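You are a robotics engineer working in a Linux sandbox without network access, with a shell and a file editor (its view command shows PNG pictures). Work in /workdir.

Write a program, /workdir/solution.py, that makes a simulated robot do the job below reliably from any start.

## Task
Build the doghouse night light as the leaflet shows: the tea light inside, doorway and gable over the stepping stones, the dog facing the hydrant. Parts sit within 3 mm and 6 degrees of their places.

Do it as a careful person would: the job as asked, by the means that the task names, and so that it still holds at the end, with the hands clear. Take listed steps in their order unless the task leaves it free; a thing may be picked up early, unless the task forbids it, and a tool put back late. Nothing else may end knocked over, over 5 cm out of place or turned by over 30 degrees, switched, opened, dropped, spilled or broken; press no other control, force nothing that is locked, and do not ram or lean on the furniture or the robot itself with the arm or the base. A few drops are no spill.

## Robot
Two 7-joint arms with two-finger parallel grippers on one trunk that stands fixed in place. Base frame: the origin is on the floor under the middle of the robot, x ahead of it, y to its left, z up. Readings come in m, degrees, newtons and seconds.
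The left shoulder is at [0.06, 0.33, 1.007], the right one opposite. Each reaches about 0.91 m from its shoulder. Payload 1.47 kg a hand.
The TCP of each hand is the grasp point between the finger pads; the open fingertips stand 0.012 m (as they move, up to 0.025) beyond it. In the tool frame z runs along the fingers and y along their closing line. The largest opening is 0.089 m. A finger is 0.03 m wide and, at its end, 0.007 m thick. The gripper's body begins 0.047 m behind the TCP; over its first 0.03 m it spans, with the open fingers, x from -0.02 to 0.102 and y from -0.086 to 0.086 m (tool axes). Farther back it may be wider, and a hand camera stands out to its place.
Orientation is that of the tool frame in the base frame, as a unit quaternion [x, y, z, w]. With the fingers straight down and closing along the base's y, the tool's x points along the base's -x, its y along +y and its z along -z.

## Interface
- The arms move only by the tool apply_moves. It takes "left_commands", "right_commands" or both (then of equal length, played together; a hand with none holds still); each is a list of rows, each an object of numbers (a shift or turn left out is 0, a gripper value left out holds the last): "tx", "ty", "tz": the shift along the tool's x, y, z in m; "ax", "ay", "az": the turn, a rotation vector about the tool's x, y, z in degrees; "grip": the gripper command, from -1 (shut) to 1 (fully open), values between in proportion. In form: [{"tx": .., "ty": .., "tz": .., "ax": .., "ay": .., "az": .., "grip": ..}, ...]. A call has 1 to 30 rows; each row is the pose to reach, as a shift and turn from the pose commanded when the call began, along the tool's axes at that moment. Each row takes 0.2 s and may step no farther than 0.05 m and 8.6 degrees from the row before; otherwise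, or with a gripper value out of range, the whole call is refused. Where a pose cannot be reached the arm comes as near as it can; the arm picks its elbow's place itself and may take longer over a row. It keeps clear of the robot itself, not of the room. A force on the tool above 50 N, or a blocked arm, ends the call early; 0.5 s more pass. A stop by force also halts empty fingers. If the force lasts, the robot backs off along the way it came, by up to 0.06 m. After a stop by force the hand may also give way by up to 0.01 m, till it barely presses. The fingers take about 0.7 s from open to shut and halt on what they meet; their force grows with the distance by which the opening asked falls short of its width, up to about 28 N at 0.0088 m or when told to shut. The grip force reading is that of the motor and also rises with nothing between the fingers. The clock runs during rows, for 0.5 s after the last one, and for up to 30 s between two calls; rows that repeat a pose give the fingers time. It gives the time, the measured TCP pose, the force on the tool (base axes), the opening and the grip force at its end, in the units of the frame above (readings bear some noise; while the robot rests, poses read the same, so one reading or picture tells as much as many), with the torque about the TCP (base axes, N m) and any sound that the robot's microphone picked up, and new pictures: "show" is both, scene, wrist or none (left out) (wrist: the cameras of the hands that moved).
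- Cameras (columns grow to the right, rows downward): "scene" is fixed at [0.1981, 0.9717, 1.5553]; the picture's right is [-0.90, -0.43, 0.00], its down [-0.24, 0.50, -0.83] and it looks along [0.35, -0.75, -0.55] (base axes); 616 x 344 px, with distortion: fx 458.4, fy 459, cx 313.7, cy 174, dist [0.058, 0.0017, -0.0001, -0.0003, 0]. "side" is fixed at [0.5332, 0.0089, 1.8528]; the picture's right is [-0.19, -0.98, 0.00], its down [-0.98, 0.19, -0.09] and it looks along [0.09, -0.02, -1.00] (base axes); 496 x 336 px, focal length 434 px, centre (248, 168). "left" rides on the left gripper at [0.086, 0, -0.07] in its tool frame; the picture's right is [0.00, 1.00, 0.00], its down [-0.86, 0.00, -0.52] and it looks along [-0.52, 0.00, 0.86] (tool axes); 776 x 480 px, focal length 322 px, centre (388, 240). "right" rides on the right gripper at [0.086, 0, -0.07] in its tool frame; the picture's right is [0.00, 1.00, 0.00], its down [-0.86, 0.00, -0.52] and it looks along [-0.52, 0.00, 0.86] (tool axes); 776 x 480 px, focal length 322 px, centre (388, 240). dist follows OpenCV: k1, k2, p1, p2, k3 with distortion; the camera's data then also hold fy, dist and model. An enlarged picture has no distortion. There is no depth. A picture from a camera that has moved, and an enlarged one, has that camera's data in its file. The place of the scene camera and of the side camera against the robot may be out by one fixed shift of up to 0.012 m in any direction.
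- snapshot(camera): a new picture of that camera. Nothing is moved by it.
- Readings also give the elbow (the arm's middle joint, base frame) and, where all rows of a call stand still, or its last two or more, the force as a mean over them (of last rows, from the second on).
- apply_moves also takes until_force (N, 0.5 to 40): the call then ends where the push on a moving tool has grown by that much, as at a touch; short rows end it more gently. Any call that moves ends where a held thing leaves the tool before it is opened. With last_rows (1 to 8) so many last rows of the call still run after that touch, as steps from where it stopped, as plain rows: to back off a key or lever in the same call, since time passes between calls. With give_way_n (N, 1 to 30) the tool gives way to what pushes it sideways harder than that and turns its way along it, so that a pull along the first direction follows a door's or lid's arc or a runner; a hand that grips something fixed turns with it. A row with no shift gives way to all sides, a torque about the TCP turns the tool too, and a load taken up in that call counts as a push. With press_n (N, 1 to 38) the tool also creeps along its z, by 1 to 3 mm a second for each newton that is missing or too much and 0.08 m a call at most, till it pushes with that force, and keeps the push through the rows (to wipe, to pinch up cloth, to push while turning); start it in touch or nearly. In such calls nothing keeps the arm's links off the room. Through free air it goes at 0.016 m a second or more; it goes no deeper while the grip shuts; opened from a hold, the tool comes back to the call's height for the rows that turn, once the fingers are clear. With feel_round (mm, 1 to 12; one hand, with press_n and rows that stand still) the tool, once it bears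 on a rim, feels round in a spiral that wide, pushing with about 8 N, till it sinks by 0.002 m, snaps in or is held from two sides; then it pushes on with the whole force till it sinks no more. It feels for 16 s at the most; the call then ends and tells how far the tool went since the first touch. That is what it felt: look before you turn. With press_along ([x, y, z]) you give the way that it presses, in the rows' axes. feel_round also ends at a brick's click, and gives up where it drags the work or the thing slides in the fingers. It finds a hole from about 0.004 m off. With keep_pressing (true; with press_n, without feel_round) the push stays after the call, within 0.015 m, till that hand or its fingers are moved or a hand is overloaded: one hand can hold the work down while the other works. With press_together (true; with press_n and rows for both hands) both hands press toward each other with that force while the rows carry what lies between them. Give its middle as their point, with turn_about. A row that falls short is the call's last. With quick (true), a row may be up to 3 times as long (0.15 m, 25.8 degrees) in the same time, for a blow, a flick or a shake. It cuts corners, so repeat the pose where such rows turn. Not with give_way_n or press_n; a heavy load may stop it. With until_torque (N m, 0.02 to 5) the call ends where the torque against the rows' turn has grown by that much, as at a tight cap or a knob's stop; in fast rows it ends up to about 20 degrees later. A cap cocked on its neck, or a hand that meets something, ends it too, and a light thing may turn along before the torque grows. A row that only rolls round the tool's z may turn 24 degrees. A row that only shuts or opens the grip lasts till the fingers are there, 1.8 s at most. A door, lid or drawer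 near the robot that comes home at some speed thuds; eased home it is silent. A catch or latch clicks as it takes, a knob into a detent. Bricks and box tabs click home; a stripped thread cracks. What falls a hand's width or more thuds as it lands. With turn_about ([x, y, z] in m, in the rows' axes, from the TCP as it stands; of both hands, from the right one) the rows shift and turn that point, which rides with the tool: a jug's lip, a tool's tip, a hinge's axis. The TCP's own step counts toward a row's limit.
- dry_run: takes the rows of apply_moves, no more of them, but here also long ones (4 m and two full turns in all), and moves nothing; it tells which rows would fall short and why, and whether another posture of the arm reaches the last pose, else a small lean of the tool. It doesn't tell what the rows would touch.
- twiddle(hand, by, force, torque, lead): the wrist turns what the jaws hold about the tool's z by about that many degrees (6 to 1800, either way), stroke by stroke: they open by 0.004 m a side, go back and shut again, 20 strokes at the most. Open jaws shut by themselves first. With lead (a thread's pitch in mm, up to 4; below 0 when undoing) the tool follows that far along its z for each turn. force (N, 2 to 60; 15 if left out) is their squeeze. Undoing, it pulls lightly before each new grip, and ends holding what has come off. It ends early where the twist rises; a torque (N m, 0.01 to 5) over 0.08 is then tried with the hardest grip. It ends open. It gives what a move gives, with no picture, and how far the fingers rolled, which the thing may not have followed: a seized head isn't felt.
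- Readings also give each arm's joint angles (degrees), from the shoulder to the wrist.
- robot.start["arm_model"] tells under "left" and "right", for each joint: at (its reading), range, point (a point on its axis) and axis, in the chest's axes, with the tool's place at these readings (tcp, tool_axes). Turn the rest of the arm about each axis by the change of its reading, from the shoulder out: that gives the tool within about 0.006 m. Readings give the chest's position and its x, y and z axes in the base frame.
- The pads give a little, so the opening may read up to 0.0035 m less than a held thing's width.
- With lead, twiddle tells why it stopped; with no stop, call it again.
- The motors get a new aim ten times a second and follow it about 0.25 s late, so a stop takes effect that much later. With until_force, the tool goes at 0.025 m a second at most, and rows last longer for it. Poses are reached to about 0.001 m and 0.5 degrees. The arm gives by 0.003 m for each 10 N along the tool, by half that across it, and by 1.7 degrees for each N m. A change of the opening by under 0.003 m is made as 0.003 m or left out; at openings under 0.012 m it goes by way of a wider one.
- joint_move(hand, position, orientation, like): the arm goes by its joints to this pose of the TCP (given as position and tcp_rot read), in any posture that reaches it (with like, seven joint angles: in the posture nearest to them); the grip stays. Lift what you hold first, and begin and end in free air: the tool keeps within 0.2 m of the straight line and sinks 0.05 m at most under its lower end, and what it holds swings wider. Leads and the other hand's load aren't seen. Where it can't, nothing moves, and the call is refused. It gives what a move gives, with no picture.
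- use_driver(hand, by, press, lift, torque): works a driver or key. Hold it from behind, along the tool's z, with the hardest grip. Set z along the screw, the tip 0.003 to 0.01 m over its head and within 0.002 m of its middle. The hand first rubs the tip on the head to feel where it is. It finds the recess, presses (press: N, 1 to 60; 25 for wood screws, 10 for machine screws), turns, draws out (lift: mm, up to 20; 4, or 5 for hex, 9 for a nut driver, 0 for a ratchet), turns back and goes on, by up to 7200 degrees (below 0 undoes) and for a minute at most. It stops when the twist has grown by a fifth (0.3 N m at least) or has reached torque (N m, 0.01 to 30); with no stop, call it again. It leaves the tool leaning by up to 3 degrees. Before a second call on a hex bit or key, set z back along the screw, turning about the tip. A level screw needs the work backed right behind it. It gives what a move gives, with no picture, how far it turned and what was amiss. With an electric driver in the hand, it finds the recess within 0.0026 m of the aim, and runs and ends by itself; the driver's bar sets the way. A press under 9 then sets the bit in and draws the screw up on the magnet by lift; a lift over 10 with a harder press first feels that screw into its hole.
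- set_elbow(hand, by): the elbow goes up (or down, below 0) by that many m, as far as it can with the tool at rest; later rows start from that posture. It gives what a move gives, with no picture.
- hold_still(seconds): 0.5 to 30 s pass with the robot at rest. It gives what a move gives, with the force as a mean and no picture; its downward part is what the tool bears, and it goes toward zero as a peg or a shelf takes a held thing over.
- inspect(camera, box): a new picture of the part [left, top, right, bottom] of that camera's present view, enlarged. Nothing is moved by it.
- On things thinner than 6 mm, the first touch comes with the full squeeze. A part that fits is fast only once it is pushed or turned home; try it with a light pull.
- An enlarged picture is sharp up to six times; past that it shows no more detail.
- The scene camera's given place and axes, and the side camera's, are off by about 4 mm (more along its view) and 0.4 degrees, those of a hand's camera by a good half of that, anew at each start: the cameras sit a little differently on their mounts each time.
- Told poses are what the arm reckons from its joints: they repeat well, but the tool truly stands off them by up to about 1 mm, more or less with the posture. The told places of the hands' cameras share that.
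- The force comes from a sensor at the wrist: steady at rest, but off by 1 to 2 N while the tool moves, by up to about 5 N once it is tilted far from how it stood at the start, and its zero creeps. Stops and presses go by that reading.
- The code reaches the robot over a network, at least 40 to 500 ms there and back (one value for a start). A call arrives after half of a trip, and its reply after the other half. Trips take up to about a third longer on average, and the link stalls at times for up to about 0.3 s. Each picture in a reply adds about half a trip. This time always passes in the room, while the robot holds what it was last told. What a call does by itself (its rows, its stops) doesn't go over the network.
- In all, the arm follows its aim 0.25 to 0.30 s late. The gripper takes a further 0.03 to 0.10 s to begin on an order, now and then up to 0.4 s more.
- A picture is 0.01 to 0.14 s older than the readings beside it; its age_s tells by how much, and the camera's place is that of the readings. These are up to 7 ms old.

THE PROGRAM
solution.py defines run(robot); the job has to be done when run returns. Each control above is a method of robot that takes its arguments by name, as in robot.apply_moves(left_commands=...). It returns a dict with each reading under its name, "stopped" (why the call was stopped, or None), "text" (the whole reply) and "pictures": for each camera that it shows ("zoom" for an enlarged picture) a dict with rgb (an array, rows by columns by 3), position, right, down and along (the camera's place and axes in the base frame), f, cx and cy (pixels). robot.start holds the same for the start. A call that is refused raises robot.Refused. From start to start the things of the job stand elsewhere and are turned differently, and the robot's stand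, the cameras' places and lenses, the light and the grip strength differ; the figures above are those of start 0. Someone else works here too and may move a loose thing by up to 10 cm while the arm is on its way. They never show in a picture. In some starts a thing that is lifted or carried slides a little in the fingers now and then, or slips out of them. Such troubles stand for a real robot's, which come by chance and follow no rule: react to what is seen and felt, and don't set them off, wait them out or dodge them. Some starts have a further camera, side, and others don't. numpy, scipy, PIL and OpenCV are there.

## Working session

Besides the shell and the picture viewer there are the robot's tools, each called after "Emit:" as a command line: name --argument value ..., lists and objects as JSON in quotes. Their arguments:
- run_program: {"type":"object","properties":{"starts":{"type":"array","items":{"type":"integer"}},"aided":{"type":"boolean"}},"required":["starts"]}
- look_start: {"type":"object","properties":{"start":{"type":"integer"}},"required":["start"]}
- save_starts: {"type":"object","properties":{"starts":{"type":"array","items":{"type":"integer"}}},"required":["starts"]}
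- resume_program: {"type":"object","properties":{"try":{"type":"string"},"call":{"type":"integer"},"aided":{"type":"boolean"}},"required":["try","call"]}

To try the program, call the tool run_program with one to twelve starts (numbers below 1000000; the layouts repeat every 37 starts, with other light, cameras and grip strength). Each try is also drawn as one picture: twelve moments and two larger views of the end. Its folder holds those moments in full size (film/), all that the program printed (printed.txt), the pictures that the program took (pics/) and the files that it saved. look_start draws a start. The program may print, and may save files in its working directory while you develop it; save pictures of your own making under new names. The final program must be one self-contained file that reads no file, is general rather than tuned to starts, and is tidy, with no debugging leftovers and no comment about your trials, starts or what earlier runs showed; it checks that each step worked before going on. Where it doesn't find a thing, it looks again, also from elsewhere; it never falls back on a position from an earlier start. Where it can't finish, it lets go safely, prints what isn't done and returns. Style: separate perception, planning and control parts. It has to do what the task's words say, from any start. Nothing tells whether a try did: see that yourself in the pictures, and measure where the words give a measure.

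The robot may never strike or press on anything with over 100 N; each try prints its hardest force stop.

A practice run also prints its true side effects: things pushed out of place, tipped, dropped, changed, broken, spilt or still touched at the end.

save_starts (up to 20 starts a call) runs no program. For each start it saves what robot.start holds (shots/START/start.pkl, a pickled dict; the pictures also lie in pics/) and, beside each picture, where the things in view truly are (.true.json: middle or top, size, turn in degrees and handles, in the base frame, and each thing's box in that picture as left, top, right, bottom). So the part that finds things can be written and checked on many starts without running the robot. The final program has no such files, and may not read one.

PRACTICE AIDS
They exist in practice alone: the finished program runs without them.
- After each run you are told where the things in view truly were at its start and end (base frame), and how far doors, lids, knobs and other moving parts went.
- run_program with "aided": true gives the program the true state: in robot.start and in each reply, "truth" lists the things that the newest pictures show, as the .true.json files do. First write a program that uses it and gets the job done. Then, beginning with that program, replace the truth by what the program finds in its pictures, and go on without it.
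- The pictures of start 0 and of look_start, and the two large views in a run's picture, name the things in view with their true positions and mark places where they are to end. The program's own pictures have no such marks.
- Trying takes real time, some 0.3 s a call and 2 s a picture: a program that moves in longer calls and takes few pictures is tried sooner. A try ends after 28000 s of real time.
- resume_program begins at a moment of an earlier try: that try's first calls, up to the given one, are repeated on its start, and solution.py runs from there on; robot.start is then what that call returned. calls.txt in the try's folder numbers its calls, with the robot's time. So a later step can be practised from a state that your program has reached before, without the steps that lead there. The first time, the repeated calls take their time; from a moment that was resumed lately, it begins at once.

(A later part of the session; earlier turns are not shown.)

```bash
cd /workdir && cat src/a_geom.py src/b_shape.py src/c_kit.py
```

```text
import collections
import functools
import itertools
from dataclasses import dataclass, field

import cv2
import numpy as np
from scipy.spatial import ConvexHull
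from scipy.spatial.transform import Rotation

MM = 1e-3
X, Y, Z = np.eye(3)


# ======================================================================
# Geometry
# ======================================================================

def unit(v):
    v = np.asarray(v, float)
    return v / np.maximum(np.linalg.norm(v, axis=-1, keepdims=True), 1e-12)


def pose(position=(0, 0, 0), rotation=None):
    T = np.eye(4)
    T[:3, 3] = position
    if rotation is not None:
        T[:3, :3] = rotation
    return T


def turn(axis, degrees):
    return pose(rotation=Rotation.from_rotvec(unit(axis) * degrees, degrees=True).as_matrix())


def shift(x=0.0, y=0.0, z=0.0):
    return pose((x, y, z))


def moved(T, offset):
    """T, displaced by an offset given in the outer frame."""
    return pose(offset) @ T


def inverse(T):
    return pose(-T[:3, :3].T @ T[:3, 3], T[:3, :3].T)


def carry(T, points):
    return points @ T[:3, :3].T + T[:3, 3]


def rotvec(R):
    return Rotation.from_matrix(R).as_rotvec()


def nudge(T, twist):
    """T, shifted by twist[:3] and turned by twist[3:], both in its own axes."""
    return T @ pose(twist[:3], Rotation.from_rotvec(twist[3:]).as_matrix())


def twist_between(A, B):
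    """The twist that nudges A into B."""
    D = inverse(A) @ B
    return np.r_[D[:3, 3], rotvec(D[:3, :3])]


def gap(A, B):
    """Distance (m) and angle (degrees) between two poses."""
    twist = twist_between(A, B)
    return np.linalg.norm(twist[:3]), np.degrees(np.linalg.norm(twist[3:]))


def angle_between(a, b):
    return np.degrees(np.arccos(np.clip(unit(a) @ unit(b), -1, 1)))


def align(a, b):
    """The smallest rotation that takes direction a to direction b."""
    axis = np.cross(a, b)
    if np.linalg.norm(axis) < 1e-9:
        axis = np.cross(a, X if abs(unit(a)[0]) < 0.9 else Y)
    return turn(axis, angle_between(a, b))


def heading(v):
    return np.degrees(np.arctan2(v[1], v[0]))


def direction(azimuth, elevation):
    """The direction of a look toward an azimuth, so many degrees below the horizon."""
    a, e = np.radians([azimuth, elevation])
    return np.array([np.cos(a) * np.cos(e), np.sin(a) * np.cos(e), -np.sin(e)])


# ======================================================================
# Shapes: unions of convex pieces, written down in millimetres
# ======================================================================

def box(x, y, z):
    """Corners of a box; each side is a (low, high) pair, or a half width."""
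    sides = [side if isinstance(side, tuple) else (-side, side) for side in (x, y, z)]
    return np.array(list(itertools.product(*sides)), float)


def slab(outline, half):
    """An outline in x and z, drawn out along y."""
    sides = half if isinstance(half, tuple) else (-half, half)
    return np.array([(x, y, z) for x, z in outline for y in sides], float)


def oval(x, y, rx, ry=None, corners=24):
    a = np.linspace(0, 2 * np.pi, corners, endpoint=False)
    return np.column_stack([x + rx * np.cos(a), y + (ry or rx) * np.sin(a)])


def oblong(x, y, hx, hy):
    return np.array([(x - hx, y - hy), (x + hx, y - hy), (x + hx, y + hy), (x - hx, y + hy)])


def lathe(*profile, corners=20):
    """A body of revolution about z, from (radius, height) pairs."""
    return np.array([(x, y, z) for r, z in profile for x, y in oval(0, 0, r, corners=corners)])


def peg(hx, hy, length, top=0.0, chamfer=1.5):
    return np.vstack([box(hx, hy, (chamfer - length, top)),
                      box(hx - chamfer, hy - chamfer, (-length, top))])


def on_top(outline, z):
    """A closed line on a level face."""
    return np.array([(x, y, z) for x, y in outline], float), Z


def on_side(outline, y):
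    """A closed line on a face that looks along y."""
    return np.array([(x, y, z) for x, z in outline], float), np.sign(y) * Y


def cut_line(a, b, spacing):
    """Evenly spread points on a line, and the length that each stands for."""
    length = np.linalg.norm(b - a)
    n = max(1, round(length / spacing))
    return a + np.outer((np.arange(n) + 0.5) / n, b - a), length / n


class Shape:
    """Holds the faces of its pieces, and sample points on its edges and its skin.

    A piece is (corners, colour) or (corners, colour, radius of its rounded edges).
    Marks are lines on flat faces: the rims of holes.
    """

    def __init__(self, pieces, marks=(), spacing=1.5):
        hulls = [ConvexHull(piece[0] * MM) for piece in pieces]
        faces = [np.unique(h.equations.round(6) + 0.0, axis=0) for h in hulls]
        self.planes = np.vstack(faces)
        self.first_plane = np.cumsum([0] + [len(f) for f in faces[:-1]])
        self.corners = np.vstack([h.points[h.vertices] for h in hulls])
        self.piece_corners = [h.points[h.vertices] for h in hulls]
        self.colours = [piece[1] for piece in pieces]
        self.low, self.high = self.corners.min(0), self.corners.max(0)
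        self.middle = (self.low + self.high) / 2
        self.radius = np.linalg.norm(self.corners - self.middle, axis=1).max()
        self._sample_edges(pieces, hulls, marks, spacing * MM)
        self._sample_skin(hulls, 2 * spacing * MM)
        probes = np.vstack([self.corners, self.edge_point[~self.edge_is_mark]])
        self.probes = probes[np.sort(np.unique((probes / (2 * MM)).round(), axis=0, return_index=True)[1])]

    def piece_distances(self, points):
        """How far each point is outside each piece (a lower bound; negative inside)."""
        heights = points @ self.planes[:, :3].T + self.planes[:, 3]
        return np.maximum.reduceat(heights, self.first_plane, axis=1)

    def distance(self, points):
        return self.piece_distances(points).min(1)

    def hides(self, eye, points):
        """Which points cannot be seen from the eye."""
        at_eye = self.planes[:, :3] @ eye + self.planes[:, 3]
        rise = (points - eye) @ self.planes[:, :3].T
        crossing = -at_eye / np.where(rise == 0, 1e-12, rise)
        enter = np.maximum.reduceat(np.where(rise < 0, crossing, 0), self.first_plane, axis=1)
        leave = np.minimum.reduceat(np.where(rise >= 0, crossing, 1), self.first_plane, axis=1)
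        return (enter < np.minimum(leave, 1)).any(1)

    def _sample_edges(self, pieces, hulls, marks, spacing):
        rows = []
        for index, (piece, hull) in enumerate(zip(pieces, hulls)):
            rounding = piece[2] * MM if len(piece) > 2 else 0.0
            for i, neighbours in enumerate(hull.neighbors):
                for k, j in enumerate(neighbours):
                    n1, n2 = hull.equations[i, :3], hull.equations[j, :3]
                    if j > i and n1 @ n2 < 0.9999:
                        a, b = hull.points[np.delete(hull.simplices[i], k)]
                        points, length = cut_line(a, b, spacing)
                        rows += [np.r_[p, unit(b - a), n1, n2, length, rounding, index] for p in points]
        for line, normal in marks:
            for a, b in zip(line * MM, np.roll(line, 1, axis=0) * MM):
                points, length = cut_line(a, b, spacing)
                rows += [np.r_[p, unit(b - a), normal, normal, length, 0, -1] for p in points]
        rows = np.array(rows)
        owner = rows[:, 14].astype(int)
        depth = self.piece_distances(rows[:, :3])
        alike = np.array(self.colours)[owner, None] == np.array(self.colours)
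        buried = depth < np.where(alike, 0.05 * MM, -0.05 * MM)
        buried[np.arange(len(rows)), owner] = False
        on_skin = np.abs(depth.min(1)) < 0.1 * MM
        rows = rows[np.where(owner < 0, on_skin, ~buried.any(1))]
        self.edge_point, self.edge_along = rows[:, 0:3], rows[:, 3:6]
        self.edge_n1, self.edge_n2 = rows[:, 6:9], rows[:, 9:12]
        self.edge_length, self.edge_rounding = rows[:, 12], rows[:, 13]
        self.edge_is_mark = rows[:, 14] < 0
        self.edge_is_sharp = self.edge_is_mark | (np.sum(self.edge_n1 * self.edge_n2, 1) < 0.72)

    def _sample_skin(self, hulls, spacing):
        rng = np.random.default_rng(0)
        points, normals, owners = [], [], []
        for index, hull in enumerate(hulls):
            triangles = hull.points[hull.simplices]
            area = np.linalg.norm(np.cross(*(triangles[:, 1:] - triangles[:, :1]).swapaxes(0, 1)), axis=1)
            n = int(hull.area / spacing ** 2) + 1
            chosen = np.searchsorted(np.cumsum(area) / area.sum(), (np.arange(n) + 0.5) / n)
            points.append(np.einsum("nk,nkj->nj", rng.dirichlet((1, 1, 1), n), triangles[chosen]))
            normals.append(hull.equations[chosen, :3])
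            owners.append(np.full(n, index))
        points, normals, owners = map(np.concatenate, (points, normals, owners))
        bare = self.distance(points + 0.1 * MM * normals) > 0
        self.skin_point, self.skin_normal = points[bare], normals[bare]
        self.skin_colour = np.array(self.colours)[owners[bare]]


@dataclass(eq=False)
class Body:
    """A shape at a pose in the robot's base frame."""
    shape: Shape
    T: np.ndarray

    @property
    def middle(self):
        return carry(self.T, self.shape.middle)

    @property
    def bottom(self):
        return (self.shape.corners @ self.T[2, :3]).min() + self.T[2, 3]

    def distance(self, points):
        return self.shape.distance(carry(inverse(self.T), points))

    def hides(self, eye, points):
        hidden = np.zeros(len(points), bool)
        rays, offset = unit(points - eye), self.middle - eye
        near = np.flatnonzero(offset @ offset - (rays @ offset) ** 2 < self.shape.radius ** 2)
        if len(near):
            back = inverse(self.T)
            hidden[near] = self.shape.hides(carry(back, eye), carry(back, points[near]))
        return hidden


# ======================================================================
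# The kit. Plate and tray have their origin in the middle of the house, level with
# the plate's top; the stepping stones lie toward -x. A part has its origin where
# it is seated, and z up.
# ======================================================================

PITCH = 75.0
HOUSE_HOLES = [(x * PITCH / 2, y * PITCH / 2) for y in (1, -1) for x in (1, -1)]
FENCE_HOLES = [(x * PITCH / 2, -1.5 * PITCH) for x in (1, -1)]
TREE_HOLE, HYDRANT_HOLE, DOG_SLOT = (0.0, -81.5), (-72.5, -122.5), (-72.5, -62.5)
MAT_TOP, TABLE_TOP, RACK_TOP = -20.0, -31.0, -5.0
PLATE_HEIGHT = 0.771
TRAY_FROM_PLATE = shift(2.5 * MM, -2.5 * MM)
ROUND_PEG = lathe((2.5, -12), (4, -10), (4, 0), corners=14)


def plate_shape():
    rims = [oblong(x, y, 4.87, 4.87) for x, y in HOUSE_HOLES + FENCE_HOLES]
    rims += [oval(0, 0, 19.75, corners=40), oval(*TREE_HOLE, 4.4), oval(*HYDRANT_HOLE, 4.4),
             oblong(*DOG_SLOT, 4.4, 11.35)]
    board, recess = box((-92.4, 59.5), (-142.4, 67.5), (-18.0, 0.0)), lathe((19.75, -1), (19.75, 0), corners=40)
    return Shape([(board, "grass"), (recess, "wood")], [on_top(rim, 0.0) for rim in rims], spacing=2.0)


def table_shape():
    return Shape([(box((-212.0, 600.0), 700.0, (TABLE_TOP - 60, TABLE_TOP)), "table")], spacing=50.0)


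def tray_shape():
    height = (MAT_TOP, RACK_TOP)
    racks = [box((x - 11, x + 11), (105.0, 390.0), height) for x in (90, 5, -85)]
    racks += [box((80.0, 110.4), (-465.2, -175.7), height), box((-10.0, 20.0), (-445.0, -335.0), height)]
    rims = [oblong(95, y, 4.9, 4.9) for y in (-395, -445)] + [oval(5, y, 4.4) for y in (-357, -423)]
    board, mat = (box((-165.0, 135.0), (-475.0, 405.0), (low, MAT_TOP)) for low in (TABLE_TOP, MAT_TOP - 0.3))
    return Shape([(board, "wood"), (mat, "mat")] + [(rack, "wood", 0.3) for rack in racks],
                 [on_top(rim, RACK_TOP) for rim in rims + [oblong(-85, 245, 4.4, 11.4)]], spacing=4.0)


def post_shape(height, colour):
    bars = [box(x, y, (0.0, height)) for x in ((-9, -3), (3, 9)) for y in ((-9, -3), (3, 9))]
    return Shape([(bar, colour, 0.8) for bar in bars]
                 + [(box(4.5, 4.5, (0.0, height)), colour), (peg(4.5, 4.5, 14), "wood")])


def wall_shape():
    outline = [(s * x, z) for s in (1, -1) for x, z in ((30.5, 0), (32.5, 3), (32.5, 62), (30.5, 65))]
    return Shape([(slab(outline, 2.5), "white", 0.6)],
                 [on_side(oval(0, 32.5, 11.2), y) for y in (2.5, -2.5)], spacing=2.0)


def doorway_shape():
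    outlines = [[(s * x, z) for x, z in half] for s in (1, -1) for half in (
        ((16, 0), (30.5, 0), (32.5, 3), (32.5, 62), (30.5, 65), (16, 65)),
        ((16, 30), (14.8, 36.1), (16, 65), (14.8, 65)), ((14.8, 36.1), (11.3, 41.3), (11.3, 65), (14.8, 65)),
        ((11.3, 41.3), (6.1, 44.8), (6.1, 65), (11.3, 65)), ((6.1, 44.8), (0, 46), (0, 65), (6.1, 65)))]
    return Shape([(slab(outline, 2.5), "blue", 0.6) for outline in outlines], spacing=2.0)


def fence_shape():
    pickets = [slab([(x - 5, 0), (x + 5, 0), (x + 5, 29.5), (x, 34.3), (x - 5, 29.5)], 2.5)
               for x in np.linspace(-27.5, 27.5, 5)]
    rails = [box(30, 1.5, z) for z in ((5, 10), (20, 25))]
    return Shape([(p, "white", 0.6) for p in pickets] + [(r, "white") for r in rails], spacing=2.0)


def roof_shape():
    slopes = [slab([(s * 54.2, 0), (s * 49.6, 0), (s * 8, 31.3), (s * 8, 35.1)], 51) for s in (1, -1)]
    gable = slab([(-47, 0), (47, 0), (8, 31.5), (-8, 31.5)], 46.8)
    plug = [peg(33.5, 27.4, 7), peg(27.4, 33.5, 7)]
    return Shape([(p, "red", 0.3) for p in slopes + [box(8, 52, (31.5, 53))]]
                 + [(gable, "white")] + [(p, "wood") for p in plug],
                 [on_top(oblong(0, 0, 4.4, 4.4), 53)], spacing=3.0)


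def bone_shape():
    knobs = [slab(oval(x, z, 6.5, corners=14), 6) for x in (-21, 21) for z in (4.5, 13.5)]
    return Shape([(p, "cream", 0.5) for p in knobs + [box(21, 6, (0, 18))]] + [(peg(4, 4, 12), "wood")])


def tea_light_shape():
    return Shape([(lathe((19, 0), (19, 18), corners=32), "white", 1.2),
                  (lathe((2.5, 18), (4.2, 26), (3, 31), (0.7, 38), corners=12), "flame")])


def hydrant_shape():
    nozzles = [carry(turn(Z, a) @ turn(Y, 90), lathe((3.5, 0), (3.5, length), corners=10)) + (0, 0, 17)
               for a, length in ((90, 10), (180, 10.5), (270, 10))]
    body = [lathe((9.6, 0), (9.6, 3)), lathe((8, 3), (8, 25)),
            lathe((9.6, 25), (8.8, 28), (6, 33)), lathe((2, 33), (2, 36.5), corners=10)]
    return Shape([(p, "yellow") for p in body + nozzles] + [(ROUND_PEG, "wood")], spacing=1.2)


def tree_shape():
    crown = lathe((12, 22), (17, 28), (17, 46), (12, 60), (3, 71.5))
    return Shape([(crown, "leaf"), (lathe((7, 0), (5.5, 22), corners=14), "bark"), (ROUND_PEG, "wood")])


def dog_shape():
    trunk = [(-19.6, 13.5), (-17.6, 11.5), (16, 11.5), (18.5, 14.5), (18.5, 22), (16, 24.8), (-17.2, 24.8), (-19.6, 22.5)]
    head = [(11.3, 23.5), (18, 21.7), (32, 27.3), (32, 30.3), (20, 37.3), (13.2, 36.8), (11.3, 35.3)]
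    tail = [(-20, 21.3), (-16, 23.8), (-24, 34), (-26.6, 32.6)]
    ear = [(10.8, 25), (13.5, 22.6), (16.6, 25.5), (16.6, 35.8), (11.4, 35.8)]
    fur = [slab(head, 6.2), slab(tail, 2.5), box((-19.2, -13), 6.2, (3, 12.5)), box((9.6, 16), 6.2, (3, 12.5))]
    return Shape([(slab(trunk, 6.8), "fur", 2.2)] + [(p, "fur", 0.8) for p in fur]
                 + [(slab(ear, 7), "bark", 0.4), (box((30.5, 33), 3.2, (27, 31)), "bark", 0.5),
                    (box(22.9, 7, (0, 3.3)), "leaf", 0.6), (peg(11, 4, 12), "wood")])


def leaflet_shape():
    sheet = carry(turn(Y, 30), box((0, 3), 210, (0, 298))) + (0, 0, 4)
    return Shape([(sheet, "white"), (box((0, 190), 210, (0, 3)), "white")], spacing=8.0)


@dataclass(eq=False)
class Site:
    """Where jaws get a hold: their closing axis, their width (mm) and the patch (a flat box) that they press."""
    axis: np.ndarray
    width: float
    patch: np.ndarray
    flaw: float = 0.0


@dataclass(eq=False)
class Kind:
    """folds: in how many turns about z the part is the same. twirls: turns in which it only looks alike."""
    name: str
    shape: Shape
    folds: int
    sites: list
    twirls: tuple = ()
    stands: bool = False

    @property
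    def symmetries(self):
        return [turn(Z, 360 * k / self.folds) for k in range(self.folds)]


def sites_round(width, heights, flaw=0.0):
    return [Site(direction(a, 0), width, carry(turn(Z, a), box(0, 2, heights)), flaw) for a in range(0, 180, 30)]


def post_kind(name, height, colour):
    sites = [Site(X, 18, box(0, 9, (0, height))), Site(Y, 18, box(9, 0, (0, height)))]
    return Kind(name, post_shape(height, colour), 4, sites, twirls=(0, 30, 60))


def panel_kind(name, shape, face, edge):
    sites = [Site(Y, 5, box(face[0], 0, face[1])), Site(X, 65, box(0, 2.5, edge), flaw=4)]
    return Kind(name, shape, 2, sites)


ROUND = 12
TEA_LIGHT = Kind("tea light", tea_light_shape(), ROUND, sites_round(38, (1, 17)), stands=True)
HOUSE_POST = post_kind("house post", 66, "bark")
FENCE_POST = post_kind("fence post", 36, "wood")
WALL = panel_kind("window wall", wall_shape(), (25, (44, 65)), (20, 62))
DOORWAY = panel_kind("doorway wall", doorway_shape(), (25, (46, 65)), (20, 62))
FENCE = panel_kind("picket fence", fence_shape(), (19, (10, 31)), (14, 29))
ROOF = Kind("roof", roof_shape(), 2, [Site(X, 16, box(0, 22, (35, 53)))], stands=True)
BONE = Kind("bone sign", bone_shape(), 2, [Site(Y, 12, box(20, 0, (0, 18))), Site(X, 55, box(0, 5, (4, 14)), 4)])
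TREE = Kind("tree", tree_shape(), ROUND, sites_round(34, (28, 46)))
HYDRANT = Kind("hydrant", hydrant_shape(), 1, [Site(Y, 20, box(5, 0, (13, 27))), Site(X, 20, box(0, 5, (13, 27)), 1),
                                               *sites_round(21, (13, 27), 4)],
               twirls=tuple(range(0, 360, 30)))
DOG = Kind("dog", dog_shape(), 1, [Site(Y, 14, box((-18, 17), 0, (12, 25))),
                                   Site(X, 59.6, box((3.1, 3.3), 3, (26, 33)), flaw=6)])


def at(x, y, z=0.0, yaw=0.0):
    """A pose from millimetres and degrees."""
    return shift(x * MM, y * MM, z * MM) @ turn(Z, yaw)


# The leaflet's steps: the kind of part, its pose on the plate, and how far (mm) it slides in.
HALF = PITCH / 2
STEPS = [
    (TEA_LIGHT, at(0, 0, -4), 4),
    *[(HOUSE_POST, at(x, y), 14) for x, y in HOUSE_HOLES],
    (WALL, at(HALF, 0, yaw=90), 66), (WALL, at(0, HALF), 66), (WALL, at(0, -HALF), 66),
    (DOORWAY, at(-HALF, 0, yaw=90), 66),
    *[(FENCE_POST, at(x, y), 14) for x, y in FENCE_HOLES],
    (FENCE, at(HALF, -PITCH, yaw=90), 66), (FENCE, at(-HALF, -PITCH, yaw=90), 66), (FENCE, at(0, -3 * HALF), 36),
    (ROOF, at(0, 0, 66, yaw=90), 7),
    (BONE, at(0, 0, 119, yaw=90), 12),
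    (TREE, at(*TREE_HOLE), 12), (DOG, at(*DOG_SLOT, yaw=-90), 12), (HYDRANT, at(*HYDRANT_HOLE), 12),
]

# The seats in the tray's racks, in the same form, and the parts that come standing in them.
RACK_SEATS = [
    *[(HOUSE_POST, at(95, y, RACK_TOP + 2), 12) for y in (-195, -245, -295, -345)],
    *[(FENCE_POST, at(95, y, RACK_TOP + 2), 12) for y in (-395, -445)],
    *[(WALL, at(90, y, -18.3, 90), 13.3) for y in (150, 245, 340)], (DOORWAY, at(5, 150, -18.3, 90), 13.3),
    *[(FENCE, at(x, y, -18.3, 90), 13.3) for x, y in ((5, 245), (5, 340), (-85, 150))],
    (BONE, at(-85, 340, RACK_TOP + 2, 90), 10),
    *[(DOG, at(-85, 245, RACK_TOP, yaw), 12) for yaw in (90, -90)],
    *[(kind, at(5, y, RACK_TOP, yaw), 12) for y in (-357, -423)
      for kind, yaw in ((TREE, 0), (HYDRANT, 0), (HYDRANT, 120), (HYDRANT, 240))],
]
RACKED = (HOUSE_POST, WALL, DOORWAY, FENCE, BONE)
```

```bash
cd /workdir && cat src/d_fit.py src/e_scene.py
```

```text
# ======================================================================
# Perception: fitting shapes to the edges in pictures
# ======================================================================

def sample(image, pixels):
    """The image's values at an array of (column, row) places."""
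    pixels = np.asarray(pixels, np.float32)
    return cv2.remap(image, pixels[..., 0], pixels[..., 1], cv2.INTER_LINEAR,
                     borderMode=cv2.BORDER_REPLICATE)


class View:
    """A picture, the pose of its camera, and what of the robot is in its way."""

    def __init__(self, picture, T, hand=None, screens=(), cast=0.0):
        self.rgb, self.f, self.cast = picture["rgb"], picture["f"], cast
        self.centre = np.array([picture["cx"], picture["cy"]]) - 0.5
        self.size = np.array(self.rgb.shape[1::-1])
        self.T, self.told, self.hand, self.screens = T, T, hand, list(screens)
        self.tones = cv2.GaussianBlur(np.sqrt(self.rgb.astype(np.float32) + 6), (0, 0), 0.9)

    @property
    def eye(self):
        return self.T[:3, 3]

    def project(self, points):
        """Pixels and depths of points."""
        local = (points - self.eye) @ self.T[:3, :3]
        depth = np.maximum(local[..., 2], 1e-3)
        return self.centre + self.f * local[..., :2] / depth[..., None], depth

    def frames(self, pixels, border=3):
        return np.all((pixels > border) & (pixels < self.size - 1 - border), axis=-1)

    def lands(self, pixels, height):
        """Where the rays through pixels meet a level plane."""
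        rays = np.column_stack([(pixels - self.centre) / self.f, np.ones(len(pixels))]) @ self.T[:3, :3].T
        return self.eye + rays * ((height - self.eye[2]) / np.minimum(rays[:, 2], -1e-3))[:, None]

    def sees(self, points, bodies):
        seen = self.frames(self.project(points)[0])
        for body in [*bodies, *self.screens]:
            index = np.flatnonzero(seen)
            seen[index] = ~body.hides(self.eye, points[index])
        return seen


@dataclass
class Outline:
    """The edges of a body that show in one view, as samples in the body's frame."""
    point: np.ndarray
    along: np.ndarray
    weight: np.ndarray
    outward: np.ndarray
    is_rim: np.ndarray


def outline(view, body, others=(), most=400):
    s = body.shape
    ray = unit(carry(inverse(body.T), view.eye) - s.edge_point)
    front1, front2 = np.sum(ray * s.edge_n1, 1) > 0, np.sum(ray * s.edge_n2, 1) > 0
    is_rim = front1 != front2
    across = np.cross(ray, s.edge_along)
    shown = np.linalg.norm(across, axis=1)
    index = np.flatnonzero((is_rim | (front1 & s.edge_is_sharp)) & (shown > 0.25))
    index = index[view.frames(view.project(carry(body.T, s.edge_point[index]))[0])]
    if len(index) > 1.5 * most:
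        index = index[np.linspace(0, len(index) - 1, int(1.5 * most)).astype(int)]
    both = s.edge_n1[index] + s.edge_n2[index]
    seen = view.sees(carry(body.T, s.edge_point[index] + 0.2 * MM * unit(both)), [body, *others])
    index, both = index[seen], both[seen]
    side = unit(across[index]) * np.sign(np.sum(across[index] * both, 1))[:, None]
    outward = np.where(is_rim[index, None], side, unit(both))
    inset = both / (1 + np.sum(s.edge_n1[index] * s.edge_n2[index], 1))[:, None]
    point = s.edge_point[index] + s.edge_rounding[index, None] * (outward - inset)
    trusted = is_rim[index] | s.edge_is_mark[index]
    weight = s.edge_length[index] * shown[index] * np.where(trusted, 1.0, 0.35)
    return Outline(point, s.edge_along[index], weight, outward, is_rim[index])


def edge_pixels(view, T, edges):
    """Pixels, depths and picture normals of an outline whose body is at T."""
    pixels, depth = view.project(carry(T, edges.point))
    tangent = unit(view.project(carry(T, edges.point + 0.1 * MM * edges.along))[0] - pixels)
    return pixels, depth, tangent[:, ::-1] * (1, -1)


def nearest_edges(view, pixels, normals, reach):
    """Looks along each normal for an edge; gives its offset (pixels) and how clear it is (0..1)."""
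    span = int(np.ceil(2 * reach)) + 2
    steps = np.arange(-span, span + 1)
    line = pixels[:, None] + steps[:, None] * normals[:, None]
    beside = 1.5 * normals[:, None, ::-1] * (1, -1)
    tones = [sample(view.tones, line + k * beside) for k in (-1, 0, 1)]
    profile = sum(tones) / 3
    slope = np.linalg.norm(profile[:, 2:] - profile[:, :-2], axis=2) / 2
    sideways = np.linalg.norm(tones[2] - tones[0], axis=2)[:, 2:-2] / 3
    before, here, after = slope[:, :-2], slope[:, 1:-1], slope[:, 2:]
    clear = np.maximum(here - sideways - 0.04, 0) * ((here >= before) & (here > after))
    merit = clear ** 0.7 * np.exp(-0.5 * (steps[2:-2] / reach) ** 2)
    best = np.arange(len(pixels)), merit.argmax(1)
    bend = np.maximum(2 * here[best] - before[best] - after[best], 1e-6)
    offset = steps[2:-2][best[1]] + np.clip(0.5 * (after[best] - before[best]) / bend, -0.5, 0.5)
    return offset, clear[best] / (clear[best] + 0.12)


def slack(distance, degrees):
    """Standard deviations of a twist, from one figure or three for each half."""
    return np.r_[np.broadcast_to(distance, 3), np.radians(np.broadcast_to(degrees, 3))]


class Fit:
    """Moves bodies, and cameras, until their outlines lie on the edges in the views.

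    free: {body: slack of its present pose}. anchors: bodies of known pose, which hold the
    cameras. others: bodies that only hide things. view_slack: how far each camera may be from
    its told pose. mount_slack: the same for an error that all views of one hand share.
    """

    def __init__(self, views, free, anchors=(), others=(), view_slack=None, mount_slack=None):
        self.views, self.free = list(views), dict(free)
        self.shown = [*free, *anchors]
        self.bodies = self.shown + [b for b in others if b not in self.shown]
        self.start = {body: body.T for body in free}
        self.slack = dict(free)
        if view_slack is not None:
            self.slack.update({view: view_slack for view in views})
        if mount_slack is not None:
            self.slack.update({view.hand: mount_slack for view in views})
        self.column = {key: slice(6 * i, 6 * i + 6) for i, key in enumerate(self.slack)}
        self.state = np.zeros(6 * len(self.slack))
        self.prior = 1 / np.concatenate(list(self.slack.values())) ** 2
        self.information = np.diag(self.prior)

    def go_on_from(self, earlier):
        """Takes over the camera errors that an earlier fit has found."""
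        for key in self.column.keys() - self.free.keys():
            self.state[self.column[key]] = earlier.twist(key)
        return self

    def run(self, reaches=(3, 2, 1.2, 0.7, 0.5)):
        """One round for each reach: how far (mm) an edge may be from where it is expected."""
        for reach in reaches:
            pairs = [(view, body, outline(view, body, [b for b in self.bodies if b is not body]))
                     for view in self.views for body in self.shown]
            pairs = [pair for pair in pairs if len(pair[2].point) > 5]
            for _ in range(2 if pairs else 0):
                self._step(*map(np.concatenate, zip(*[self._equations(*p, reach * MM) for p in pairs])))
        return self

    def twist(self, key):
        return self.state[self.column[key]] if key in self.column else np.zeros(6)

    def spread(self, key):
        """What is left of the uncertainty of a body's or camera's twist."""
        return np.sqrt(np.diag(np.linalg.inv(self.information))[self.column[key]])

    def _equations(self, view, body, edges, reach):
        pixels, depth, normals = edge_pixels(view, body.T, edges)
        per_metre = view.f / np.median(depth)
        reach = max(reach * per_metre, 1.3)
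        offset, clear = nearest_edges(view, pixels, normals, reach)
        local = carry(inverse(view.T) @ body.T, edges.point)
        slope = np.column_stack([normals, -np.sum(normals * local[:, :2], 1) / depth]) * (view.f / depth)[:, None]
        J = np.zeros((len(offset), len(self.state)))
        for key in (view, view.hand):
            if key in self.column:
                J[:, self.column[key]] = -np.hstack([slope, np.cross(local, slope)])
        if body in self.column:
            slope = slope @ view.T[:3, :3].T @ body.T[:3, :3]
            J[:, self.column[body]] = np.hstack([slope, np.cross(edges.point, slope)])
        noise = np.hypot(0.4, 0.15 * MM * per_metre)
        weight = clear * edges.weight / (8 * MM) / noise ** 2
        return J, offset, weight, np.full(len(offset), max(0.6 * reach, 1.2 * noise))

    def _step(self, J, offset, weight, scale):
        step = np.zeros(len(self.state))
        for widening in (2.0, 1.3, 1.0, 1.0):
            robust = weight / (1 + ((offset - J @ step) / (widening * scale)) ** 2) ** 2
            self.information = (J.T * robust) @ J + np.diag(self.prior)
            step = np.linalg.solve(self.information, (J.T * robust) @ offset - self.prior * self.state)
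        self.state += step
        for body in self.free:
            body.T = nudge(body.T, step[self.column[body]])
            self.state[self.column[body]] = twist_between(self.start[body], body.T)
        for view in self.views:
            if view in self.column or view.hand in self.column:
                view.T = nudge(view.told, self.twist(view) + self.twist(view.hand))


def edge_support(views, body, others=(), tolerance=0.5 * MM):
    """The share of a body's outline that lies on edges in the views, and that outline's length."""
    found = total = 0.0
    for view in views:
        edges = outline(view, body, others)
        if len(edges.point) > 5:
            pixels, depth, normals = edge_pixels(view, body.T, edges)
            reach = max(tolerance * view.f / np.median(depth), 1.0)
            offset, clear = nearest_edges(view, pixels, normals, reach)
            found += edges.weight @ (np.minimum(1, 1.5 * clear) * np.exp(-0.5 * (offset / reach) ** 2))
            total += edges.weight.sum()
    return found / max(total, 1e-9), total


# ======================================================================
# Perception: what is known of the table
# ======================================================================

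CONVINCING, DOUBTFUL = 0.43, 0.27
CAMERA_SLACK = slack(0.8 * MM, 0.1)
SEATED_SLACK = slack((0.3 * MM, 0.3 * MM, 0.2 * MM), (0.12, 0.12, 1.5))


@dataclass(eq=False)
class Part(Body):
    """A part of the kit. Its pose is None while it is not known."""
    kind: Kind
    studied: bool = False
    last_seen: np.ndarray = None
    sought: bool = False
    failures: collections.Counter = field(default_factory=collections.Counter)

    def put(self, T):
        """Takes a pose; a round part gets the turn about its axis that keeps its y axis level."""
        if T is not None and self.kind.folds == ROUND and abs(T[2, 2]) < 0.99:
            T = T @ turn(Z, heading(T[2, :2]))
        self.T = T


@dataclass(eq=False)
class Seat:
    """A place for a kind of part on a host, and how far the part slides in (0 where it is just laid down)."""
    kind: Kind
    host: Body
    local: np.ndarray
    depth: float

    @property
    def T(self):
        return self.host.T @ self.local

    def misfit(self, T):
        """How far (m, degrees) a part at T is from sitting here."""
        if self.kind.folds == ROUND:
            return np.linalg.norm(T[:3, 3] - self.T[:3, 3]), angle_between(T[:3, 2], self.T[:3, 2])
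        return min((gap(self.T @ S, T) for S in self.kind.symmetries), key=lambda g: g[1])

    def holds(self, T):
        """Whether a part at T is home in this seat."""
        distance, angle = self.misfit(T)
        return distance < 2.4 * MM and angle < 5.3

    def engages(self, T):
        """Whether a part at T is in this seat, home or not."""
        x, y, z = carry(inverse(self.T), T[:3, 3])
        return np.hypot(x, y) < 3 * MM and -3 * MM < z < self.depth - MM and T[2, 2] > 0.97


class Scene:
    def __init__(self, plate):
        self.plate = plate
        self.tray = Body(tray_shape(), plate.T @ TRAY_FROM_PLATE)
        self.table = Body(table_shape(), self.tray.T)
        sheet = leaflet_shape()
        room = np.vstack([carry(at(x, -20, TABLE_TOP, yaw), sheet.corners) for x in (185, 250) for yaw in (-15, 15)])
        self.leaflet = Body(Shape([(room / MM, "white")], spacing=20.0), self.tray.T)
        self.clutter = []
        self.parts = [Part(kind.shape, None, kind) for kind, _, _ in STEPS]
        self.racks = [Seat(kind, self.tray, T, depth * MM) for kind, T, depth in RACK_SEATS]
        self.seats = [Seat(kind, plate, T, depth * MM) for kind, T, depth in STEPS]
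        roof = next(part for part in self.parts if part.kind is ROOF)
        sign = next(seat for seat in self.seats if seat.kind is BONE)
        sign.host, sign.local = roof, at(0, 0, 53)
        self.built = {}
        self.held = None
        self.rng = np.random.default_rng(0)
        self._fill_racks()

    @property
    def ground(self):
        return [self.table, self.tray, self.plate]

    def placed(self, *but):
        """The parts whose places are known, but for these and the one in a hand."""
        return [p for p in self.parts if p.T is not None and p is not self.held and p not in but]

    def loose(self, *but):
        return [part for part in self.placed(*but) if part not in self.built.values()]

    def obstacles(self, *but):
        return [*self.ground, self.leaflet, *self.clutter, *self.placed(*but)]

    def near(self, point, distance, *but):
        return [part for part in self.placed(*but) if part.distance(point[None])[0] < distance]

    def evidence(self, views, *but):
        standing = self.placed(*but) + [p for p in [self.held] if p and p not in but]
        return [Evidence(view, self.ground, standing, [self.leaflet, *self.clutter]) for view in views]

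    def grid(self, x, y, heights, step):
        """Points over a stretch of the table, which is given in millimetres on the tray."""
        axes = [np.linspace(low, high, round((high - low) / step) + 1) for low, high in (x, y)]
        return carry(self.tray.T, np.stack(np.meshgrid(*axes, heights), -1).reshape(-1, 3) * MM)

    def seats_for(self, part):
        """The seats that are there for a part's kind, but for those that other parts are in."""
        seats = [s for s in self.racks + self.seats if s.kind is part.kind and s.host.T is not None]
        return [s for s in seats if not any(p.kind is part.kind and s.engages(p.T) for p in self.placed(part))]

    def seat_of(self, part):
        """The seat that a part is in, or else one that stands for the place where it lies."""
        depth = next((seat.depth for seat in self.seats_for(part) if seat.engages(part.T)), 0.0)
        return Seat(part.kind, part, np.eye(4), depth)

    def guides(self, seat):
        """The posts in whose grooves a wall or a fence runs."""
        posts = [p for p in self.built.values() if p.kind in (HOUSE_POST, FENCE_POST)]
        ends = carry(seat.T, np.outer((-HALF, HALF), X) * MM)
        found = [p for end in ends for p in posts if np.linalg.norm(p.T[:3, 3] - end) < 5 * MM]
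        return found if len(found) == 2 and seat.depth > 0.02 else []

    def true_pose(self, seat):
        """The pose for a part in a seat; between posts it follows their grooves as they stand."""
        posts = self.guides(seat)
        if not posts:
            return seat.T
        mouths = []
        for post, side in zip(posts, (1, -1)):
            inward = np.round(side * seat.T[:3, 0] @ post.T[:3, :3])
            mouths.append(carry(inverse(seat.T) @ post.T, 7 * MM * inward + post.shape.high[2] * Z))
        return seat.T @ shift(*np.mean(mouths, 0)[:2]) @ turn(Z, heading(mouths[1] - mouths[0]))

    def calibrate(self, views):
        """Fits plate, tray and racked parts to the first views; gives each hand's camera error and colour cast."""
        mounts, level = slack((3 * MM, 3 * MM, 5 * MM), 0.35), slack(8 * MM, (0.05, 0.05, 1))
        fit = Fit(views, {self.plate: level}, mount_slack=mounts).run((12, 8, 5, 3))
        self.tray.T = self.plate.T @ TRAY_FROM_PLATE
        for each, reaches in ((None, (6, 4, 3, 2, 1.5)), (slack(0.7 * MM, 0.1), (1.3, 1.0, 0.8))):
            fit = Fit(views, {self.plate: level, self.tray: level}, (), self._fill_racks(), each, mounts).go_on_from(fit)
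            fit.run(reaches)
        self.table.T = self.tray.T
        casts = {hand: colour_cast([v for v in views if v.hand == hand], [self.plate, self.tray])
                 for hand in {view.hand for view in views}}
        for view in views:
            view.cast = casts[view.hand]
        self.leaflet = fit_leaflet(views, self.tray) or self.leaflet
        self.review(views, self._fill_racks(), slack(0.5 * MM, 1))
        return {hand: (fit.twist(hand), cast) for hand, cast in casts.items()}

    def _fill_racks(self):
        for kind in RACKED:
            for part, seat in zip([p for p in self.parts if p.kind is kind], [s for s in self.racks if s.kind is kind]):
                part.T, part.studied = seat.T, True
        return self.placed()

    def anchors(self, *but):
        return [self.plate, self.tray, *(part for part in self.built.values() if part not in but)]

    def anchor(self, views):
        """Sets the cameras of views right by the plate, the tray and what is built; gives that fit."""
        others = [part for part in self.parts if part.T is not None]
        return Fit(views, {}, self.anchors(), others, view_slack=CAMERA_SLACK).run((2, 1.3, 0.8, 0.6))

    def refit(self, views, cameras, free, reaches=(2, 1.2, 0.8, 0.5)):
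        """Fits parts together with the cameras, going on from an anchoring fit."""
        others = [part for part in self.parts if part.T is not None]
        Fit(views, free, self.anchors(*free), others, view_slack=CAMERA_SLACK).go_on_from(cameras).run(reaches)

    def credit(self, views, part):
        return credit(self.evidence(views, part), part, self.obstacles(part))

    def forget(self, part):
        part.last_seen, part.T, part.studied, part.sought = part.T, None, False, False

    def review(self, views, parts, give=slack(MM, 2)):
        """Refits the parts that show in the views, and forgets those that are not where they were; gives these."""
        gone = []
        for part in parts:
            others = self.obstacles(part)
            if edge_support(views, part, others)[1] > 3 * part.shape.radius:
                trial = Body(part.shape, part.T)
                Fit(views, {trial: give}, others=others).run((2, 1.2, 0.8, 0.6))
                if credit(self.evidence(views, part), trial, others, enough=3) > DOUBTFUL:
                    part.T = trial.T
                else:
                    gone.append(part)
        for part in gone:
            self.forget(part)
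        return gone

    def search_all(self, views, points, parts):
        """Looks in the views for parts, near some points."""
        for part in parts:
            evidence, others, seats = self.evidence(views, part), self.obstacles(part), self.seats_for(part)
            best, body = 0.0, None
            if part.last_seen is not None:
                best, body = best_fit(evidence, part.shape, [part.last_seen], others, seats)
            free = points[np.min([o.distance(points) for o in others], 0) > MM]
            for spot in itertools.islice(likely_spots(evidence, part.shape, free), 8):
                if best > 1.25 * CONVINCING:
                    break
                best, body = max((best, body), fit_at(evidence, part.kind, spot, others, seats, self.rng),
                                 key=lambda fit: fit[0])
            if best > CONVINCING:
                part.put(body.T)

    def study(self, views, part):
        """Settles the pose of a part from close views, or forgets the part if it is not there."""
        cameras = self.anchor(views)
        self.refit(views, cameras, {part: slack(3 * MM, 6)}, (3, 2, 1.2, 0.8))
        evidence, others, seats = self.evidence(views, part), self.obstacles(part), self.seats_for(part)
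        starts = [part.T @ turn(Z, a) for a in part.kind.twirls or (0,)]
        best, body = max(best_fit(evidence, part.shape, starts, others, seats, (2, 1.2, 0.8, 0.6)),
                         fit_at(evidence, part.kind, part.middle, others, seats, self.rng), key=lambda fit: fit[0])
        if best < CONVINCING:
            return self.forget(part)
        part.put(body.T)
        part.studied = True

    def locate_held(self, views, cameras, tool, seat):
        """Fits the held part, and the posts that are to guide it; tells whether it is found."""
        part, expected = self.held, self.held.T
        closing = np.abs(tool[:3, 1] @ part.T[:3, :3]) > 0.95
        flat = closing.any() and part.kind.folds in (2, 4)
        give = slack(np.where(closing, 0.6 * MM, 2 * MM), np.where(closing | (not flat), 3, 0.5))
        self.refit(views, cameras, {part: give, **{post: SEATED_SLACK for post in self.guides(seat)}})
        best = self.credit(views, part)
        if best < 1.4 * CONVINCING:
            evidence, fitted = self.evidence(views, part), part.T
            slid = climb(evidence, part.shape, poses_in_jaws(tool, expected, self.rng), self.rng)
            for T in distinct(slid, part.kind)[:3]:
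                part.T = T
                self.refit(views, cameras, {part: slack(2 * MM, 4)})
                found = self.credit(views, part)
                if found > best + 0.03:
                    best, fitted = found, part.T
            part.T = fitted
            self.refit(views, cameras, {part: give}, (0.8, 0.5))
        if best < DOUBTFUL:
            part.T = expected
        return best >= DOUBTFUL

    def check_seated(self, views, part, seat):
        """Fits a part that was just put into a seat, and tells whether it is home."""
        cameras = self.anchor(views)
        self.refit(views, cameras, {part: slack(1.5 * MM, 3)}, (3, 2, 1.2, 0.8, 0.5))
        part.studied = self.credit(views, part) > DOUBTFUL and seat.holds(part.T)
        if part.studied and part.kind in (HOUSE_POST, FENCE_POST):
            part.T = moved(align(part.T[:3, 2], Z) @ pose(rotation=part.T[:3, :3]), seat.T[:3, 3])
            self.refit(views, cameras, {part: SEATED_SLACK}, (1.0, 0.6, 0.5))
        return part.studied
```

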